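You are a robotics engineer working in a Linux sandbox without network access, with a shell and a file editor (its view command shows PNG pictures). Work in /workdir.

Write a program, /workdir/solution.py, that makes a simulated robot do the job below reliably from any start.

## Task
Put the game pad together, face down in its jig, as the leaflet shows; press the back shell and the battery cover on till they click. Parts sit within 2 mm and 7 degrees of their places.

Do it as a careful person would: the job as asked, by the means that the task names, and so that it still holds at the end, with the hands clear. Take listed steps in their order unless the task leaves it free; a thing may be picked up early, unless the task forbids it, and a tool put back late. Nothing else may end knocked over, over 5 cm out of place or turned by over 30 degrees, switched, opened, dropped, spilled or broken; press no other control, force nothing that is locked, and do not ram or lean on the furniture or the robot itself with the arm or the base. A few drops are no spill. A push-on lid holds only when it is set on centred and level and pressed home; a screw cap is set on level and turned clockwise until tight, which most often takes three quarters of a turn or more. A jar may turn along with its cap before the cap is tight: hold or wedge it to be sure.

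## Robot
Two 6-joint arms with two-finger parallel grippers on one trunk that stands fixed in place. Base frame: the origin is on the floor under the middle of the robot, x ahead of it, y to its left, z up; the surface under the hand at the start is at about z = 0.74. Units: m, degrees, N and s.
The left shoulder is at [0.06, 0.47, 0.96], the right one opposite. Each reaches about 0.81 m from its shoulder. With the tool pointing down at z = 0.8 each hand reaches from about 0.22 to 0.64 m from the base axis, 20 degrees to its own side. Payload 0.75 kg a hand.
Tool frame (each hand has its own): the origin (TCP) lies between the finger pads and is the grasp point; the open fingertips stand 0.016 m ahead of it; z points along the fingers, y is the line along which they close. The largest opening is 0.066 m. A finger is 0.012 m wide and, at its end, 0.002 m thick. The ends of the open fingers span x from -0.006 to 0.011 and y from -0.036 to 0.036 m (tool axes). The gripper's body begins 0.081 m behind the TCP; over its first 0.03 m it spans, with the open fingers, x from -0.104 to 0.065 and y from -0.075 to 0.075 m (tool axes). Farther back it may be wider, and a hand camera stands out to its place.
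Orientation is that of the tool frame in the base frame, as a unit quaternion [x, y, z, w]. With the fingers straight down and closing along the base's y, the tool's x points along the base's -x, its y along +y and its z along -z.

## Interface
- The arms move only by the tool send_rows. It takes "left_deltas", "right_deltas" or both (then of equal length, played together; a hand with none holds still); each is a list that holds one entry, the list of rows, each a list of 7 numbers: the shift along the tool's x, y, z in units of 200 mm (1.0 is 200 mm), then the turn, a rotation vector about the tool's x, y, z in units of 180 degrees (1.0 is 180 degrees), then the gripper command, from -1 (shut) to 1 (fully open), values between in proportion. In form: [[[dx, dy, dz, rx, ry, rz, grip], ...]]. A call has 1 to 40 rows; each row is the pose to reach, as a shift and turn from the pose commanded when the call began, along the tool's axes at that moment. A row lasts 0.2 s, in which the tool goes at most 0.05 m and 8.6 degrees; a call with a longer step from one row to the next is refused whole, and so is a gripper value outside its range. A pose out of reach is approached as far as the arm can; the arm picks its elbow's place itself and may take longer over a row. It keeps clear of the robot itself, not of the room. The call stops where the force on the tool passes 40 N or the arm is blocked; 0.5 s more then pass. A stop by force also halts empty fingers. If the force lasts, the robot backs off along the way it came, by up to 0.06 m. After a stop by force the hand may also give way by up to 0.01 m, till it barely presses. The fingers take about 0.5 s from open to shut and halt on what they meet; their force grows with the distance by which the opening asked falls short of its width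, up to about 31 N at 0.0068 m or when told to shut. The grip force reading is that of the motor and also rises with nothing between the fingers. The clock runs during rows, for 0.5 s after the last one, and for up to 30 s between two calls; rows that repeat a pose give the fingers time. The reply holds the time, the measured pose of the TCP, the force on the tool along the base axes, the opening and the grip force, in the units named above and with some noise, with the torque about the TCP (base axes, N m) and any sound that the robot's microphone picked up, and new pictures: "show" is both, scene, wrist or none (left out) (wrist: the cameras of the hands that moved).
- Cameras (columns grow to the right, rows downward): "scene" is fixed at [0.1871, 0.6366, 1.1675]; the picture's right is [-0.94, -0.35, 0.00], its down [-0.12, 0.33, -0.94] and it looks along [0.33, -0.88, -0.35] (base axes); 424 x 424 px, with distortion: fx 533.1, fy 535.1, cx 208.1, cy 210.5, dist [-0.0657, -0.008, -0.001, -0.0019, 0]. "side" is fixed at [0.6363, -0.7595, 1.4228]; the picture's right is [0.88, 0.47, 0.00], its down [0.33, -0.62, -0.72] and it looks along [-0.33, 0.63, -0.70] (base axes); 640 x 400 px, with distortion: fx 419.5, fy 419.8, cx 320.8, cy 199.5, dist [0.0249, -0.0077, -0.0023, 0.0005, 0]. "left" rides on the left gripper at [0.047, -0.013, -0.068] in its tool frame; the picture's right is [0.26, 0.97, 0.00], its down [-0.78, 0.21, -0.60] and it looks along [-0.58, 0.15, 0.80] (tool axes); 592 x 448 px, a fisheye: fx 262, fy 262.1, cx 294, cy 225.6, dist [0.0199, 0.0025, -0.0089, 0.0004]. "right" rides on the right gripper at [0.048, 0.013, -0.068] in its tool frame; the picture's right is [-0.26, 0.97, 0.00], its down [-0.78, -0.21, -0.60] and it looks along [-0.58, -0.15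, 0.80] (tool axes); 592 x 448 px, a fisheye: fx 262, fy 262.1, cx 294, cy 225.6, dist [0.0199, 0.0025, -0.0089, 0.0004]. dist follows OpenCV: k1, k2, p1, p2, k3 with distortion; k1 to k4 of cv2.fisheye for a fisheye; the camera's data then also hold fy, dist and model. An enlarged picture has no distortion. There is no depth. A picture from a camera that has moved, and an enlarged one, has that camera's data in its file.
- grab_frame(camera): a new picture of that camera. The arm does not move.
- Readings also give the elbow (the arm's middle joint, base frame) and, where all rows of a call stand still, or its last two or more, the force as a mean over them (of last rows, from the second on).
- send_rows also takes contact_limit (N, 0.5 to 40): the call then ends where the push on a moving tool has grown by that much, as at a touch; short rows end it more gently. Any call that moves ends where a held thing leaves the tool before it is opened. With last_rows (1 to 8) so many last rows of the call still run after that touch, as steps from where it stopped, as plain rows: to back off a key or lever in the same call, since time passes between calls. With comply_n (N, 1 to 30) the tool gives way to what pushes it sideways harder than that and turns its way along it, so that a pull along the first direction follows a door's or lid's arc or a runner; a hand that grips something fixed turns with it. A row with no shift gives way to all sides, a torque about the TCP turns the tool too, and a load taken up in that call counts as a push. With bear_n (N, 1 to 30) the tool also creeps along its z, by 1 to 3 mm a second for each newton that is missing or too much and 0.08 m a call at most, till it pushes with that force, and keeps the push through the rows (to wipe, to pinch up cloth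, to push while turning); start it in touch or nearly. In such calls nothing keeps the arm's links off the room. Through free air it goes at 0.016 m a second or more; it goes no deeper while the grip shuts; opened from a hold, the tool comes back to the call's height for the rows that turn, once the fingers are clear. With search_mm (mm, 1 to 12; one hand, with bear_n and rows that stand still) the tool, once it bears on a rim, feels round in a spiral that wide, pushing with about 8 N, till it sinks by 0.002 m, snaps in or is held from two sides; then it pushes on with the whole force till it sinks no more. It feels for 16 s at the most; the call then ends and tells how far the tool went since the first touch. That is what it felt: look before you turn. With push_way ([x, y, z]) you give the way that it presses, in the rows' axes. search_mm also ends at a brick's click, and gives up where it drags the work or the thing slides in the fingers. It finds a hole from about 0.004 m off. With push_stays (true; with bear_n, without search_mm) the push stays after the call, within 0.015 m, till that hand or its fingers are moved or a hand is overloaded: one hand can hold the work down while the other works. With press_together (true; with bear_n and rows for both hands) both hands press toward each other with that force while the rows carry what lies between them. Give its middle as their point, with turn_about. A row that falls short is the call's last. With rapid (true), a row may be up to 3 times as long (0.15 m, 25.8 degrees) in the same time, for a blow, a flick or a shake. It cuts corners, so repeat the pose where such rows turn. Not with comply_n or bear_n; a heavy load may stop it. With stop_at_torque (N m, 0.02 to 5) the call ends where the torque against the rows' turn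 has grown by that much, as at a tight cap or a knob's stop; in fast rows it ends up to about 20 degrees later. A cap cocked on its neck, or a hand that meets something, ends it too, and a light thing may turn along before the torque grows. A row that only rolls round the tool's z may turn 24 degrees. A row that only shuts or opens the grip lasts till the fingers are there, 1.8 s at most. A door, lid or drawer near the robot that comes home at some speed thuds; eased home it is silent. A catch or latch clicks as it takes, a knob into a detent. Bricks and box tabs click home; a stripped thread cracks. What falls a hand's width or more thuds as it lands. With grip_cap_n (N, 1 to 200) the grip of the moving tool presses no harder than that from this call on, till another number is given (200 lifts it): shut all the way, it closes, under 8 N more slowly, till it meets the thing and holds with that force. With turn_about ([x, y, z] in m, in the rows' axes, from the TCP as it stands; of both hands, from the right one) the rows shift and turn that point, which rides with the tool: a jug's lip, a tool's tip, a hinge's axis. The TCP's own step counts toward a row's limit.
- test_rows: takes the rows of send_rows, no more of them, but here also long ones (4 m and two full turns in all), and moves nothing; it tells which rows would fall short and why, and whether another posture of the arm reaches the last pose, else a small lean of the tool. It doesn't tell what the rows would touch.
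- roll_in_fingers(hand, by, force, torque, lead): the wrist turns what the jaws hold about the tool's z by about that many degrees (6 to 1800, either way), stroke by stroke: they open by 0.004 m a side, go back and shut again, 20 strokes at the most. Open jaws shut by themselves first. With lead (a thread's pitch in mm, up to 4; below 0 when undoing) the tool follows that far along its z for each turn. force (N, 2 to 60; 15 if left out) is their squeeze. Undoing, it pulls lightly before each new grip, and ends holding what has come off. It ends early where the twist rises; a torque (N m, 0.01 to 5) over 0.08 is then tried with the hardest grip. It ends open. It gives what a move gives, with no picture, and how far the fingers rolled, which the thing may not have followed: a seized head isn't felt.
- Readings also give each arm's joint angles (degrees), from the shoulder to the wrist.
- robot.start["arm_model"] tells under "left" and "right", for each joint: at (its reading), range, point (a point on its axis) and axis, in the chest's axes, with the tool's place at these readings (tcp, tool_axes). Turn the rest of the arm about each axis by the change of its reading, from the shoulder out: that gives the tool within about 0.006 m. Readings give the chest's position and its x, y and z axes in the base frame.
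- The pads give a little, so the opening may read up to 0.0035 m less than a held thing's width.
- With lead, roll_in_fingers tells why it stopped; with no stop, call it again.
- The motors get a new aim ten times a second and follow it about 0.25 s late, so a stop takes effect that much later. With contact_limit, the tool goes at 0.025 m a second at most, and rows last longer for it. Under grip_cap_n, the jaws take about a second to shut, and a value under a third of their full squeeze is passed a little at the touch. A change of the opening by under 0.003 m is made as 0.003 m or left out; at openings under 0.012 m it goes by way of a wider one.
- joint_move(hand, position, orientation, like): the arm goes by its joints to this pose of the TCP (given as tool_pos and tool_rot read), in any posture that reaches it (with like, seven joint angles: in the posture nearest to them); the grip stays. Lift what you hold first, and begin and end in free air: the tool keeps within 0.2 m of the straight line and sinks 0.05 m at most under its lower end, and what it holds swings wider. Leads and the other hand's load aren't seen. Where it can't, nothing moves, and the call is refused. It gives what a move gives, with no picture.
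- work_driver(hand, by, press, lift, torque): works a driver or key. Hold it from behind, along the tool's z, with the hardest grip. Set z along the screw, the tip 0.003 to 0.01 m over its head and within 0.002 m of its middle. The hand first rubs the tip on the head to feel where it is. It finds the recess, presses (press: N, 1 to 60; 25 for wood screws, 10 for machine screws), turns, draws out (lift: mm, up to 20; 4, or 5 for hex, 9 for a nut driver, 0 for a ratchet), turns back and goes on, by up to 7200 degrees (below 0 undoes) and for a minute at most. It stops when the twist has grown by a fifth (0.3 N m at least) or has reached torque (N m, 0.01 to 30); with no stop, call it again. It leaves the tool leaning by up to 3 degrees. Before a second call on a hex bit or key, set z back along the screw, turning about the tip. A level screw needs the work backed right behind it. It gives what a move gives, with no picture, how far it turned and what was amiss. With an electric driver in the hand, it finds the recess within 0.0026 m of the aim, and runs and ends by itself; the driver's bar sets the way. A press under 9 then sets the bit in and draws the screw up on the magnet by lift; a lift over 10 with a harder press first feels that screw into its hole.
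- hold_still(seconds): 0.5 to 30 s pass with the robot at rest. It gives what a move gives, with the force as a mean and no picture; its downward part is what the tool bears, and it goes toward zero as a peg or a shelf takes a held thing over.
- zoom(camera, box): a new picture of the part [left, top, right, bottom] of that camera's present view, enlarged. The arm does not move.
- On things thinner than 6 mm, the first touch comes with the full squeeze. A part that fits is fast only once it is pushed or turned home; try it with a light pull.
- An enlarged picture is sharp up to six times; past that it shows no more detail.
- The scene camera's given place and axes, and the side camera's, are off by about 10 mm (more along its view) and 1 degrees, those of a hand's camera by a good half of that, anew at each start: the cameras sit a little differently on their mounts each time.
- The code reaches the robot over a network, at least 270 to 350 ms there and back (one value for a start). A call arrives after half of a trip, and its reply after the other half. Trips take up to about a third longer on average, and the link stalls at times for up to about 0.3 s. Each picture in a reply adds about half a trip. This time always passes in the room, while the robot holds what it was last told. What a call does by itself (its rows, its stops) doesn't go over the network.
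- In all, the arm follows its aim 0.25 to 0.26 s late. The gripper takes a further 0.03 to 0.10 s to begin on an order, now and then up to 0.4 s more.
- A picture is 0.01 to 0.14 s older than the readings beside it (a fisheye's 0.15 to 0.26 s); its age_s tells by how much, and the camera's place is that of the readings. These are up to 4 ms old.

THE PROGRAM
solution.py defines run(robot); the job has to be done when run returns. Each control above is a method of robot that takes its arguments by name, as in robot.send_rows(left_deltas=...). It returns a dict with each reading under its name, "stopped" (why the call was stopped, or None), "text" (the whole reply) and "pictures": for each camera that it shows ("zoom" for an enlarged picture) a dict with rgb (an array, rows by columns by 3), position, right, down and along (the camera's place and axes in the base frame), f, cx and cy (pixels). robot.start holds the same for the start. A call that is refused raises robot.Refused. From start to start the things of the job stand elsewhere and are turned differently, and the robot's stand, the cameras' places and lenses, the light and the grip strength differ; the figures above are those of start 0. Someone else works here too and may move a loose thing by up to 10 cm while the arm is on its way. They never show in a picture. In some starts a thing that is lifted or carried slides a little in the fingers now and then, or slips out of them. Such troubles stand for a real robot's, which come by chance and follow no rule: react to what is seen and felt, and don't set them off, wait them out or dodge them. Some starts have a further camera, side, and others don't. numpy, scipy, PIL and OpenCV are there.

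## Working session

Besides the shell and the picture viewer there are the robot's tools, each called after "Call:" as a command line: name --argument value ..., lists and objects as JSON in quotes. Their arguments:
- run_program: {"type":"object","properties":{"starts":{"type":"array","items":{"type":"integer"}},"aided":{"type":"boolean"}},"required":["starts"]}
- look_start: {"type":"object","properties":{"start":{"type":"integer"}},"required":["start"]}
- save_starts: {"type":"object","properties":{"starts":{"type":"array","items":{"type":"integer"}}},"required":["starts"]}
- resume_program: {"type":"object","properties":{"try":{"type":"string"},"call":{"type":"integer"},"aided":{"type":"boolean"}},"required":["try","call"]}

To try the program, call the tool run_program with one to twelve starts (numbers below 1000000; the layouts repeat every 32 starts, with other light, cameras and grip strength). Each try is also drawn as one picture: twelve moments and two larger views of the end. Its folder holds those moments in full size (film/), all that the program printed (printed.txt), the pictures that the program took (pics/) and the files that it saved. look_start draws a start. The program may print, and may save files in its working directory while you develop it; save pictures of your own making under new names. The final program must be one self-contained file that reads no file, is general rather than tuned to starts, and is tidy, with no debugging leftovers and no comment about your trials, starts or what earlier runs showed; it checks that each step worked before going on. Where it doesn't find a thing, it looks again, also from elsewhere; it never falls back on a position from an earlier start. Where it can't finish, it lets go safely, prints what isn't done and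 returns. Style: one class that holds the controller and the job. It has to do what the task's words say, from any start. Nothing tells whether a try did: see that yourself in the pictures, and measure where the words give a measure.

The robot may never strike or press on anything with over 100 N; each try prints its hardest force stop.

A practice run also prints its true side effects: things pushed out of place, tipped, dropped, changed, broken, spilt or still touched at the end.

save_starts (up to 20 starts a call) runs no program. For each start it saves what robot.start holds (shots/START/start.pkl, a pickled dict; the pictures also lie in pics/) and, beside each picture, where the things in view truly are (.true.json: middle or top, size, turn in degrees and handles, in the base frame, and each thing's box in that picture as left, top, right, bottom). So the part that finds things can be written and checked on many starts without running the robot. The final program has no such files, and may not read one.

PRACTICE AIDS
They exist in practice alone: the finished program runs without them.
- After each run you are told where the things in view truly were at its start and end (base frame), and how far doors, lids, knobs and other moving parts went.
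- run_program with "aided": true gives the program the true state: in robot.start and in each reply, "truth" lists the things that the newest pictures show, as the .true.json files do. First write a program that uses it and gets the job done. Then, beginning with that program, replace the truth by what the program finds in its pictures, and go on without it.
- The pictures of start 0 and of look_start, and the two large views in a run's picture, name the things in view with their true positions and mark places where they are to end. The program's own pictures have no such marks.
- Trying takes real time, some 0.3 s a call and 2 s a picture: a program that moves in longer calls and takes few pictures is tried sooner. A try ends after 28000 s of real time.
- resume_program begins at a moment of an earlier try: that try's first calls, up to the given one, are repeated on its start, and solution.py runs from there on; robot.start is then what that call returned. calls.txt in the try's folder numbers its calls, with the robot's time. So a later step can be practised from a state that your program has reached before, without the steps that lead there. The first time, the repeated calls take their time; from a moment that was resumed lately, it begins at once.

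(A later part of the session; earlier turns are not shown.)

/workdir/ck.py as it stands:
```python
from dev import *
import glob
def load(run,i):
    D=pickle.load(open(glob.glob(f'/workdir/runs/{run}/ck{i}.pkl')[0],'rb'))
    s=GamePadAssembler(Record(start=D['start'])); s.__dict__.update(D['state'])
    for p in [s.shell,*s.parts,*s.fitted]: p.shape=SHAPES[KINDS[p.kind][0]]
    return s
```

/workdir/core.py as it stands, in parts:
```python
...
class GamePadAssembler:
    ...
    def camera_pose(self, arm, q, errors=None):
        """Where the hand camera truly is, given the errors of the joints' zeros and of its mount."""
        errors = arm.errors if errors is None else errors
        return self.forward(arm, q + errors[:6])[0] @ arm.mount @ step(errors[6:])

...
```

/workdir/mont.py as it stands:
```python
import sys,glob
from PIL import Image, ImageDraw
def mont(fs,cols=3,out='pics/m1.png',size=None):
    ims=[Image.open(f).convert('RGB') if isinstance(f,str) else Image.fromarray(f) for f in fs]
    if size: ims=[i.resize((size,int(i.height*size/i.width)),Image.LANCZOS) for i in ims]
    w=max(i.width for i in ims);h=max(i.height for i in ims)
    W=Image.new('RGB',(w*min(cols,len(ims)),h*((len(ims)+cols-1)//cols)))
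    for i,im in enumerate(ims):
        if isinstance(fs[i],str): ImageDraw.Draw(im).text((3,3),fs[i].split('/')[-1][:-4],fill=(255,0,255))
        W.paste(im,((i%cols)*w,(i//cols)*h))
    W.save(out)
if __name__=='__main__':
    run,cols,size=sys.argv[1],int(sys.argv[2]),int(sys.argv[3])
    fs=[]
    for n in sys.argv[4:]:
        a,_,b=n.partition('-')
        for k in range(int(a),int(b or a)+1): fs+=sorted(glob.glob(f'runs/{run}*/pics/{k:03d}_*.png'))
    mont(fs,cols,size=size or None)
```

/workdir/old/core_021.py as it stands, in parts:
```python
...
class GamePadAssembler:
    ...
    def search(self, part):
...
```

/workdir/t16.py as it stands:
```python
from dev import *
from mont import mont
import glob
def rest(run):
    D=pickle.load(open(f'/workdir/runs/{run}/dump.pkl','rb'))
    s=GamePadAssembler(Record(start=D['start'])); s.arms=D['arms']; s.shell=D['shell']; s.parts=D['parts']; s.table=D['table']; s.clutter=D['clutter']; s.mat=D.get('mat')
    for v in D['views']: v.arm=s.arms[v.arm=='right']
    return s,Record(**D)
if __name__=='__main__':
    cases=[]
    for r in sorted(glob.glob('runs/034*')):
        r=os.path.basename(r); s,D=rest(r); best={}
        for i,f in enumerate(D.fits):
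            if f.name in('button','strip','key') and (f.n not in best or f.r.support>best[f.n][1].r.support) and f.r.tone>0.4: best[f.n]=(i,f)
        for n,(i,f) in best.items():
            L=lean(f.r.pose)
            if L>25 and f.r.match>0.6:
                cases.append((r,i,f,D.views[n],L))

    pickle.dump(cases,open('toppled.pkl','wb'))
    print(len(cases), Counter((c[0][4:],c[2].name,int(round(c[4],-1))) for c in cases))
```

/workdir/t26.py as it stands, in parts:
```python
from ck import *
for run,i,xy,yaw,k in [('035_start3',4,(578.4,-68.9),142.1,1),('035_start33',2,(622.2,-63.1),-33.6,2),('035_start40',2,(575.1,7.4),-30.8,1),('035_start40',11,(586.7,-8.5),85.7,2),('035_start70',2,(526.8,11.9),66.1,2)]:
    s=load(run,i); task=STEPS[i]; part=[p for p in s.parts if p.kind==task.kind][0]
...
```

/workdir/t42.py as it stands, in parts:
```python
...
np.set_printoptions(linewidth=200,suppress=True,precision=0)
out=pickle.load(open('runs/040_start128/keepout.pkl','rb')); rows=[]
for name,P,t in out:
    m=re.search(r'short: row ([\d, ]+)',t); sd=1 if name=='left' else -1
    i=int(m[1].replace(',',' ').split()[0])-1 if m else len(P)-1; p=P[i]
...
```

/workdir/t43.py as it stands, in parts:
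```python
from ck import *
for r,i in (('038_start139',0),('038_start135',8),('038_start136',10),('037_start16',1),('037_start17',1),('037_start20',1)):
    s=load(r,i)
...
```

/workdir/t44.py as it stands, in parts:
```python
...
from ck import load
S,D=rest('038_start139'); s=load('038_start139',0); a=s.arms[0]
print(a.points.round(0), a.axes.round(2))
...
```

```bash
cd /workdir && cat > t45.py <<'E'
from ck import *
from t16 import rest
import re
rng=np.random.default_rng(0)
for L in (604.5,606):
  for r in ('038_start139','037_start16','037_start17','037_start20','035_start3'):
    s=load(r,0)
    for a in s.arms:
        d=[]
        for k in range(150):
            q=np.radians([a.side*rng.uniform(0,70),rng.uniform(64,70),rng.uniform(32,55),rng.uniform(-50,50),rng.uniform(30,70),rng.uniform(-70,70)]); h=s.camera_pose(a,q)@a.tips
            w=h[:3,3]-216*h[:3,2]-a.shoulder; el=np.arccos(min(1,norm(w)/L))+np.arctan2(w[2],norm(w[:2])); d.append(np.degrees(q[1]+el+a.errors[1]))
        print(L,np.percentile(d,[0,50,100]).round(1),end=' ')
  print()
for r in ('037_start16','037_start48'):
    S,D=rest(r); print(r,max(np.degrees(v.q[1]) for v in D.views).round(1))
out=pickle.load(open('runs/040_start128/keepout.pkl','rb')); B=[];G=[]
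for name,P,t in out:
    m=re.search(r'short: row ([\d, ]+)',t); bad=[int(x)-1 for x in m[1].replace(',',' ').split()] if m else []
    room=np.minimum(P[:,0,3],P[:,0,3]-110*P[:,0,2])+0.3*(P[:,2,3]-740)
    for i,x in enumerate(room): (B if i in bad else G).append((x,P[i,2,3]-740))
B,G=np.array(B),np.array(G)
for z in (8,60): print(z,np.sort(B[abs(B[:,1]-z)<1,0])[::-1][:12].round(),np.percentile(B[abs(B[:,1]-z)<1,0],80))
E
python t45.py
```

```text
604.5 [78.4 79.  79.4] 604.5 [78.8 79.4 79.9] 604.5 [78.4 79.1 79.4] 604.5 [78.8 79.5 80.2] 604.5 [78.2 78.9 79.2] 604.5 [78.8 79.3 79.8] 604.5 [77.9 78.8 79.1] 604.5 [78.3 79.3 79.9] 604.5 [78.5 79.1 79.5] 604.5 [78.7 79.2 79.9] 
606 [79.  79.5 80. ] 606 [79.3 79.8 80.6] 606 [79.1 79.5 80.1] 606 [79.3 80.  80.9] 606 [78.9 79.3 79.9] 606 [79.3 79.8 80.4] 606 [78.6 79.3 79.7] 606 [79.  79.8 80.6] 606 [79.2 79.7 80.3] 606 [79.2 79.7 80.4] 
037_start16 66.4
037_start48 66.8
8 [254. 252. 252. 252. 250. 250. 249. 249. 248. 248. 248. 248.] 226.16987900559764
60 [248. 247. 246. 244. 243. 238. 238. 238. 238. 238. 238. 238.] 228.0
```

```bash
cd /workdir && ls && wc -l core.py && sed -n 1,420p core.py
```

```text
__pycache__
btn.pkl
bundle.py
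ck.py
cmpv.py
col.py
core.py
dev.py
e1.py
e2.py
ed.py
fm.py
lb.sh
lc.sh
lg.sh
lib0.py
mont.py
old
pics
plain.py
prof.pkl
reach.py
reg.py
runs
sab.py
shots
sm.sh
smoke.py
solution.py
st1.py
start0
str.py
t1.py
t10.py
t11.py
t11b.py
t12.py
t13.py
t14.py
t15.py
t16.py
t17.py
t18.py
t19.py
t2.py
t20.py
t21.py
t22.py
t23.py
t24.py
t25.py
t26.py
t27.py
t28.py
t29.py
t3.py
t30.py
t31.py
t32.py
t33.py
t34.py
t35.py
t36.py
t37.py
t38.py
t39.py
t4.py
t40.py
t41.py
t42.py
t43.py
t44.py
t45.py
t5.py
t6.py
t7.py
t8.py
t9.py
toppled.pkl
tru.py
two.py
1539 core.py
"""Put the game pad together in its jig.

Lengths are in millimetres. A pose is a 4 x 4 matrix; a part's frame lies in the middle of its
underside, with x along its length and z up. A hand's frame lies between the ends of its
fingers, with the axes of the tool.
"""
from collections import Counter
from contextlib import suppress
from types import SimpleNamespace as Record

import cv2
import numpy as np
from numpy.linalg import inv, norm
from scipy import ndimage
from scipy.optimize import least_squares, linprog
from scipy.spatial import ConvexHull
from scipy.spatial.transform import Rotation


# ---------------------------------------------------------------------------- geometry

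def rotation(vector):
    return cv2.Rodrigues(np.array(vector, float))[0]


def pose(position=(0, 0, 0), axes=np.eye(3)):
    matrix = np.eye(4)
    matrix[:3, :3], matrix[:3, 3] = axes, position
    return matrix


def flat(x=0, y=0, z=0, yaw=0):
    """A level pose, turned by yaw degrees."""
    return pose((x, y, z), rotation((0, 0, np.radians(yaw))))


def downward(position, heading, tilt):
    """A hand pose with the fingers leaning from straight down toward the heading."""
    return flat(*position, heading) @ pose(axes=rotation((0, -np.radians(tilt), 0)) @ np.diag([-1.0, 1.0, -1.0]))


def step(change):
    """The pose for a small shift and rotation vector."""
    return pose(change[:3], rotation(change[3:]))


def difference(start, end):
    """The shift and rotation vector from start to end, in the axes of start."""
    relative = inv(start) @ end
    return np.r_[relative[:3, 3], Rotation.from_matrix(relative[:3, :3]).as_rotvec()]


def apply(matrix, points):
    return points @ matrix[:3, :3].T + matrix[:3, 3]


def spread(x, y, z, tilt, yaw, pitch=None):
    """The covariance of a pose from its standard deviations in millimetres and degrees."""
    return np.diag(np.r_[x, y, z, np.radians([tilt, pitch or tilt, yaw])] ** 2)


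def carry_spread(covariance, placed):
    """The covariance of a pose in its own axes, from that of the frame in which it is placed."""
    back = placed[:3, :3].T
    adjoint = np.block([[back, back @ np.cross(placed[:3, 3], np.eye(3))], [np.zeros((3, 3)), back]])
    return adjoint @ covariance @ adjoint.T


def lean(matrix):
    """By how many degrees a pose's z leans from the upright."""
    return np.degrees(np.arccos(np.clip(matrix[..., 2, 2], -1, 1)))


def lowest_tip(hand):
    """The height of the lowest corner of the fingertips."""
    return hand[2, 3] - 5 * abs(hand[2, 0])


def wrap(angle):
    return (angle + np.pi) % (2 * np.pi) - np.pi


def ramp(value, low, high):
    return np.clip((value - low) / (high - low), 0, 1)


def disc(radius):
    return cv2.getStructuringElement(cv2.MORPH_ELLIPSE, (2 * radius + 1,) * 2)


def outline(length, width, radius, z, at=(0, 0), corner_points=9):
    """The points of a level rectangle with round corners."""
    points = []
    for quarter, signs in enumerate([(1, 1), (-1, 1), (-1, -1), (1, -1)]):
        angles = (quarter + np.linspace(0, 1, corner_points)) * np.pi / 2
        centre = np.multiply(signs, (length / 2 - radius, width / 2 - radius)) + at
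        points.append(centre + radius * np.c_[np.cos(angles), np.sin(angles)])
    points = np.vstack(points)
    return np.c_[points, np.full(len(points), z)]


def circle(radius, z, at=(0, 0)):
    return outline(2 * radius, 2 * radius, radius, z, at)


def solid(*outlines, hollow=False):
    """The convex body round some outlines. A hollow one hides nothing."""
    points = np.vstack(outlines)
    planes = np.unique(ConvexHull(points).equations.round(5), axis=0)
    return Record(points=points, planes=planes, hollow=hollow)


def block(length, width, radius, bottom, top, at=(0, 0), bevels=(0, 0), corner_points=9, hollow=False):
    """An upright body, bevelled at the bottom and at the top."""
    levels = [(bevels[0], bottom), (0, bottom + bevels[0]), (0, top - bevels[1]), (bevels[1], top)]
    return solid(*[outline(length - 2 * inset, width - 2 * inset, max(radius - inset, 0.3 * radius), z, at,
                           corner_points) for inset, z in levels], hollow=hollow)


def peg(radius, bottom, top, at=(0, 0), bevels=(0, 0)):
    return block(2 * radius, 2 * radius, radius, bottom, top, at, bevels)


def surface(shape, placed):
    """The corner points of a shape at a pose."""
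    return apply(placed, np.vstack([body.points for body in shape.solids]))


def postures(shape):
    """The poses in which a shape can rest on level ground, with its middle over the origin; upright first."""
    profile = surface(shape, np.eye(4))[:, 1:]
    hull, poses = ConvexHull(profile), []
    for (y, z, offset), (a, b) in zip(hull.equations, hull.simplices):
        if y > -0.01 and norm(profile[a] - profile[b]) > 5.5:
            axes = rotation((-np.arctan2(y, -z), 0, 0))
            poses.append(pose((0, -axes[1, 2] * shape.size[2] / 2, -offset), axes))
    return sorted(poses, key=lean)


# ---------------------------------------------------------------------------- the parts

PINS = [(-24, -18), (24, -18), (-60, 18), (60, 18)]
CATCHES = [(14, 3, (0, -26)), (14, 3, (0, 26)), (3, 14, (-70, 0)), (3, 14, (70, 0))]
DIAMOND = np.array([(12, 0), (0, 12), (-12, 0), (0, -12)])
CROSS = [(x, y) for a, b in [(1, 0), (0, 1), (-1, 0), (0, -1)]
         for x, y in np.array([(13.88, -4.88), (13.88, 4.88), (4.88, 4.88)]) @ [(a, b), (-b, a)]]


# Solids give a part's outline. Marks are borders of its colour and creases are other sharp edges.
SHAPES = {
    'front shell': Record(
        size=(146, 58, 19),
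        solids=[block(146, 58, 14.1, 14.9, 19, hollow=True)]
        + [solid(circle(1.5, 18.7, at), circle(1.5, 25.5, at), circle(0.6, 28, at)) for at in PINS],
        marks=[circle(5.64, 16, at) for at in DIAMOND + (42, 0)] + [circle(3.87, 16, (x, -6)) for x in (-9, 9)]
        + [np.array([(x - 42, y, 16) for x, y in CROSS])],
        creases=[outline(142, 54, 12.1, 19)]),
    'button': Record(
        size=(13, 13, 11.5), marks=[], creases=[circle(6.62, 11), circle(6.62, 8.9), circle(4, 0)],
        solids=[peg(6.62, 8.9, 11.6, bevels=(0, 0.6)), solid(circle(4, 0), circle(5.3, 1.6), circle(5.3, 8.9))]),
    'key': Record(
        size=(31, 31, 11.5), marks=[], creases=[circle(15.55, 10.8)],
        solids=[peg(15.55, 8.5, 11.5, bevels=(0, 0.7))]
        + [block(*sides, 0.1, 0, 8.5, bevels=(0.9, 0), corner_points=2) for sides in [(27.1, 9.1), (9.1, 27.1)]]),
    'strip': Record(
        size=(32, 11, 10.4), marks=[], creases=[outline(31.85, 11, 3, 10.1)],
        solids=[block(31.85, 11, 3, 8, 10.4, bevels=(0.4, 0.3))]
        + [peg(3.55, 0, 8, (x, 0), bevels=(0.6, 0)) for x in (-9, 9)]),
    'rubber': Record(
        size=(44, 44, 4), solids=[block(43.9, 43.9, 5.1, 0, 2.45)], creases=[outline(43.9, 43.9, 5.1, 2.45)],
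        marks=[circle(2.62, 3.25, at) for at in DIAMOND] + [circle(2, 2.45, (x, -x)) for x in (-18, 18)]),
    'board': Record(
        size=(132, 46, 7), solids=[block(132.1, 45.9, 6, 0.9, 1.5)], creases=[],
        marks=[circle(2, 1.5, at) for at in PINS]),
    'back shell': Record(
        size=(146, 58, 18),
        solids=[block(146, 58, 14.1, 0, 13.7, bevels=(0, 0.3)), block(46, 29.9, 2, 13.7, 18, hollow=True)],
        marks=[outline(5.1, 6.1, 0.1, 13.9, (x, 0)) for x in (-6.5, 6.5)],
        creases=[outline(42, 26, 0.3, 18), outline(145.7, 57.7, 14, 13.6)]),
    'battery': Record(
        size=(41, 25, 9), marks=[], creases=[],
        solids=[block(40.75, 24.8, 0.9, 0, 9, bevels=(0.7, 0.7), corner_points=2)]),
    'cover': Record(
        size=(50, 34, 12), marks=[], creases=[outline(46.4, 30.4, 0.5, 0), outline(50.3, 34.3, 2.6, 10.5)],
        solids=[block(50.3, 34.3, 2.6, 0, 11.9, bevels=(0, 0.8))]),
}

# What each kind of part looks like: its shape and its colour.
KINDS = {
    'front shell': ('front shell', 'teal'), 'direction key': ('key', 'dark'), 'start strip': ('strip', 'dark'),
    'orange button': ('button', 'orange'), 'cream button': ('button', 'cream'), 'rubber': ('rubber', 'white'),
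    'board': ('board', 'green'), 'back shell': ('back shell', 'teal'), 'battery': ('battery', 'yellow'),
    'cover': ('cover', 'teal'),
}

TOPPLING = ('direction key', 'start strip', 'orange button', 'cream button', 'cover')

# The jig with the front shell in it, from the outside in, for keeping the fingers clear.
JIG = [outline(193.5, 79.2, 2, 4.8), outline(158.8, 70.8, 18, 14.9), outline(146, 58, 14, 19), outline(142, 54, 12, 16),
       *[outline(length, width, 0.5, 23, at) for length, width, at in CATCHES], *[circle(1.5, 28, at) for at in PINS]]

FLOOR = block(146, 58, 14, 1, 16)

# How each shape may be gripped: the force, the heights of the fingertips in its frame (the first is
# preferred) and the grips, each as the hand's heading, the width between the fingers and a shift along the heading.
ALL_ROUND = range(0, 360, 15)
GRIPS = {
    'button': (24, (7.5, 8.7), [(heading, 13, 0) for heading in ALL_ROUND]),
    'key': (24, (7.3, 8.5), [(heading, 31, 0) for heading in ALL_ROUND]),
    'strip': (24, (6.5, 8), [(heading, 32, shift) for heading in (90, 270) for shift in (0, 2.5)] + [(0, 11, 0), (180, 11, 0)]),
    'rubber': (12, (-2, 0), [(heading, 44, shift) for heading in (0, 90, 180, 270) for shift in (0, -8)]),
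    'board': (16, (-2, 0), [(heading, 46, shift) for heading in (0, 180) for shift in (18, -18, -35)]),
    'back shell': (16, (6,), [(heading, 58, shift) for heading in (0, 180) for shift in (0, -15, -30)]),
    'battery': (16, (4.5,), [(0, 25, 0), (90, 41, 0), (180, 25, 0), (270, 41, 0)]),
    'cover': (12, (5,), [(0, 34, 0), (90, 50, 0), (180, 34, 0), (270, 50, 0)]),
}

# Where each shape may be pressed on.
PRESS_SPOTS = {
    'button': [(x, y, 11.5) for x, y in DIAMOND / 4], 'key': [(x, y, 11.5) for x, y in DIAMOND / 2],
    'strip': [(-7, 0, 10.4), (7, 0, 10.4)],
    'rubber': [(-10, 10, 2.5), (10, -10, 2.5)], 'board': [(-48, -4, 1.5), (48, -4, 1.5)],
    'back shell': [(0, 0, 13.9), (-50, 0, 13.7), (50, 0, 13.7)], 'battery': [(-10, 0, 9), (10, 0, 9)],
    'cover': [(0, 0, 11.9), (-14, 0, 11.9), (14, 0, 11.9)],
}

# The leaflet's steps: the part, what it goes onto, its seat there, the turns at which it fits,
# how far above the seat it begins to engage and whether it has to click.
STEPS = [Record(kind=kind, base=base, seat=seat, turns=turns, entry=entry, clicks=clicks)
         for kind, base, seat, turns, entry, clicks in [
    ('direction key', 'front shell', flat(-42, 0, 7.5), (0, 90, 180, 270), 8.5, False),
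    ('start strip', 'front shell', flat(0, -6, 8), (0, 180), 8, False),
    ('orange button', 'front shell', flat(30, 0, 7.4), ALL_ROUND, 8.6, False),
    ('orange button', 'front shell', flat(42, -12, 7.4), ALL_ROUND, 8.6, False),
    ('cream button', 'front shell', flat(42, 12, 7.4), ALL_ROUND, 8.6, False),
    ('cream button', 'front shell', flat(54, 0, 7.4), ALL_ROUND, 8.6, False),
    ('rubber', 'front shell', flat(-42, 0, 19), (0, 180), 9, False),
    ('rubber', 'front shell', flat(42, 0, 19), (90, 270), 9, False),
    ('board', 'front shell', flat(0, 0, 23), (0,), 5, False),
    ('back shell', 'front shell', flat(0, 0, 19), (0, 180), 4.5, True),
    ('battery', 'back shell', flat(0, 0, 13.9), (0, 180), 4.1, False),
    ('cover', 'back shell', flat(0, 0, 13.7), (0, 180), 4.5, True),
]]

TABLE_HEIGHT = 740.0
REST_HEIGHT = 13.5
WORK_RADIUS = 420.0                                          # how far from the jig parts are sought and laid
MAP_CORNER, MAP_SIZE = np.array([200, -560]), (600, 1120)    # the top view: 1 mm a cell, rows along x
JOINTS = [0, 1, 3, 4, 5, 6]                                  # the readings that belong to real joints
SHOULDER, WRIST = 1, [3, 4, 5]
FULL_OPENING = 66.0
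VIEW_SHIFTS = [(0, 0), (-55, -35), (35, 55)]                 # for each round of wide pictures
WRIST_TO_TIPS = 216.0
ARM_LENGTH = 606.0
PICK_GAP, RELEASE_GAP = 9.0, 4.0                             # how much wider than a part the fingers open
GOOD_MATCH, FAIR_MATCH = 0.84, 0.7                           # shares of a part's edges that a picture must show
CROSSING = 70.0                                              # at this height a held part clears the game pad
TOPPLED = 35.0                                               # degrees of lean
RIGHTING_TILTS = range(-35, 50, 10)
RELAY_COST = 9.0
MAX_REACH = 585.0                                            # from the shoulder to the wrist
LEEWAY = 15.0                                                # by how much an arm may exceed its limits at need


class Unreachable(RuntimeError):
    """The arm cannot take a pose."""


class GamePadAssembler:
    """Controls both arms and does the job."""

    def __init__(self, robot):
        self.robot = robot
        self.arms = [self.describe_arm(name) for name in ('left', 'right')]
        self.busy = self.arms[1]  # the arm that has the middle of the table
        self.table = TABLE_HEIGHT
        self.shell = None       # the front shell's record, as for a part
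        self.parts = []         # the loose ones
        self.fitted = []
        self.sightings = []     # (arm, joint angles, pose of the shell in the camera's frame)
        self.clicked = False    # whether a catch was heard to take since the last part was picked up
        self.mat = None         # which map cells belong to the work area
        self.clutter = None     # how high the things that are no parts may stand, per map cell

    # ------------------------------------------------------------------------ kinematics

    def describe_arm(self, name):
        start = self.robot.start
        model, chest = start['arm_model'][name], np.array(start['chest position'])
        axes = np.array(model['axis'])[JOINTS]
        points = (np.array(model['point'])[JOINTS] + chest) * 1000
        arm = Record(
            name=name, side=1 if name == 'left' else -1, axes=axes / norm(axes, axis=1)[:, None], points=points,
            shoulder=points[1], zero=np.radians(model['at'])[JOINTS], limits=np.radians(model['range'])[JOINTS],
            home=pose((model['tcp'] + chest) * 1000, Rotation.from_matrix(np.transpose(model['tool_axes'])).as_matrix()),
            aim=None, grip=FULL_OPENING, bias=np.zeros(6), slack=np.zeros(6), errors=np.zeros(12), white=None)
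        arm.limits[3], arm.limits[4, 0] = (-2, 2), 0    # the wrist never flips over
        self.read(arm, start)
        picture = start['pictures'][name]
        camera = Rotation.from_matrix(np.transpose([picture['right'], picture['down'], picture['along']]))
        arm.mount = inv(self.forward(arm, arm.q)[0]) @ pose(np.multiply(picture['position'], 1000), camera.as_matrix())
        arm.tips = inv(arm.mount) @ flat(3, 0, 16)
        return arm

    @staticmethod
    def forward(arm, q):
        """The tool's pose and Jacobian at the given joint readings."""
        chain, axes, points = np.eye(4), [], []
        for axis, point, angle in zip(arm.axes, arm.points, q - arm.zero):
            axes.append(chain[:3, :3] @ axis)
            points.append(apply(chain, point))
            turn = rotation(axis * angle)
            chain = chain @ pose(point - turn @ point, turn)
        tool = chain @ arm.home
        return tool, np.vstack([np.cross(axes, tool[:3, 3] - points).T, np.transpose(axes)])

    def tool_error(self, arm, q, goal):
        tool, jacobian = self.forward(arm, q)
        turn = Rotation.from_matrix(goal[:3, :3] @ tool[:3, :3].T).as_rotvec()
        return np.r_[goal[:3, 3] - tool[:3, 3], turn], jacobian

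    def inverse(self, arm, goal, q):
        for _ in range(30):
            error, jacobian = self.tool_error(arm, q, goal)
            if norm(error[:3]) < 0.005 and norm(error[3:]) < 2e-5:
                return q
            change = np.linalg.lstsq(jacobian, error, rcond=1e-6)[0]
            q = q + change * min(1, 0.2 / np.abs(change).max())
        raise Unreachable('a pose is out of reach')

    def camera_pose(self, arm, q, errors=None):
        """Where the hand camera truly is, given the errors of the joints' zeros and of its mount."""
        errors = arm.errors if errors is None else errors
        return self.forward(arm, q + errors[:6])[0] @ arm.mount @ step(errors[6:])

    def hand_pose(self, arm):
        return self.camera_pose(arm, arm.q) @ arm.tips

    def joints_for(self, arm, hand, near):
        tool = hand @ inv(arm.mount @ step(arm.errors[6:]) @ arm.tips)
        q = self.inverse(arm, tool, near + arm.errors[:6]) - arm.errors[:6]
        if (q < arm.limits[:, 0]).any() or (q > arm.limits[:, 1]).any():
            raise Unreachable('a pose is beyond the range of a joint')
        return q

    @staticmethod
    def reach(arm, hands):
        """How far the wrist is from the shoulder at these hand poses."""
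        return norm(hands[..., :3, 3] - WRIST_TO_TIPS * hands[..., :3, 2] - arm.shoulder, axis=-1)

    @staticmethod
    def bearings(arm, hands):
        """The direction from the shoulder to the hand, and the hand's heading from that direction."""
        azimuth = np.arctan2(hands[..., 1, 3] - arm.shoulder[1], hands[..., 0, 3] - arm.shoulder[0])
        return azimuth, wrap(np.arctan2(-hands[..., 0, 1], hands[..., 1, 1]) - azimuth)

    def strain(self, arm, hands, leeway=0):
        """How awkward the hand poses are for the arm; infinite where it must not go."""
        reach, turn = self.reach(arm, hands), np.degrees(self.bearings(arm, hands)[1])
        wrist = hands[..., :3, 3] - WRIST_TO_TIPS * hands[..., :3, 2] - arm.shoulder
        out = norm(wrist[..., :2], axis=-1)
        droop = np.arccos(np.clip(reach / ARM_LENGTH, 0, 1)) - np.arctan2(wrist[..., 2], out)
        outward = (wrist[..., :2] * hands[..., :2, 2]).sum(-1) / out
        bend = np.degrees(np.arctan2(-hands[..., 2, 2], outward) - droop)
        cost = ((reach - 520).clip(0) / 20) ** 2 + (turn / 80) ** 2 + ((25 - bend).clip(0) / 10) ** 2
        return np.where((reach < MAX_REACH + leeway) & (np.abs(turn) < 135 + leeway) & (bend > 10 - leeway / 2) & (bend < 100), cost, np.inf)

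    # ------------------------------------------------------------------------ motion

    def read(self, arm, reply):
        """Take the arm's state from a reply. The joint and tool readings together beat their rounding."""
        q = np.radians(reply[f'{arm.name}_joint angles'])[JOINTS]
        tool = pose(np.multiply(reply[f'{arm.name}_tool_pos'], 1000),
                    Rotation.from_quat(reply[f'{arm.name}_tool_rot']).as_matrix())
        error, jacobian = self.tool_error(arm, q, tool)
        weights = 1 / np.repeat([0.1, 7e-4], 3)
        system = np.vstack([jacobian * weights[:, None], np.eye(6) / 5.5e-4])
        arm.q = q + np.linalg.lstsq(system, np.r_[error * weights, np.zeros(6)], rcond=None)[0]
        arm.opening = reply[f'{arm.name}_opening'] * 1000

    def dead_band(self, arm, q):
        """How far each joint sags from its aim, and how far the aim must lead to overcome its friction."""
        lever = norm((self.forward(arm, q)[0][:3, 3] - arm.shoulder)[:2]) / 1000
        sag = np.radians([0, 2.8 * lever, 0.32, 0, 0.07, 0]) + arm.bias
        return sag, np.radians([0.16, 0.55 + 1.3 * lever, 0.47, 0.1, 0.2, 0.15]) + arm.slack

    def take_aim(self, arm):
        """Command the arm to stay where it is, so that the commanded pose is known."""
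        arm.aim = self.forward(arm, arm.q - self.dead_band(arm, arm.q)[0])[0]
        self.read(arm, self.robot.joint_move(hand=arm.name, position=(arm.aim[:3, 3] / 1000).tolist(),
                                             orientation=Rotation.from_matrix(arm.aim[:3, :3]).as_quat().tolist()))

    def send(self, arm, aims, **options):
        """Play the tool poses as rows. Returns the last reply; a stop drops the rows after it."""
        rows = []
        for aim in aims:
            last = rows[-1] if rows else arm.aim
            change = difference(last, aim)
            count = int(max(norm(change[:3]) / 45, norm(change[3:]) / 0.14)) + 1
            rows += [last @ step(change * (i + 1) / count) for i in range(count)]
        for batch in np.array_split(rows, -(-len(rows) // 40)):
            deltas = [[*(difference(arm.aim, row) / np.repeat([200, np.pi], 3)).tolist(),
                       2 * float(arm.grip) / FULL_OPENING - 1] for row in batch]
            reply = self.robot.send_rows(**{f'{arm.name}_deltas': [deltas]}, **options)
            self.read(arm, reply)
            self.clicked |= any(sound in reply['text'] for sound in ('snap', 'click'))
            arm.aim = batch[-1]
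            astray = difference(self.forward(arm, arm.q)[0], arm.aim)
            if reply['stopped'] or norm(astray[:3]) > 60 or norm(astray[3:]) > 0.25:
                self.take_aim(arm)
                break
        return reply

    def line(self, arm, start, end, pace):
        """Hand poses along a straight line, at most pace apart and closer toward its ends."""
        swing = sum(self.bearings(arm, end)) - sum(self.bearings(arm, start))
        tilt = difference(start, pose(axes=rotation((0, 0, -swing))) @ end)[3:]
        shift = end[:3, 3] - start[:3, 3]
        count = int(1.5 * max(norm(shift) / pace, abs(swing) / 0.12, norm(tilt) / 0.09)) + 1
        return np.array([pose(start[:3, 3] + shift * share,
```

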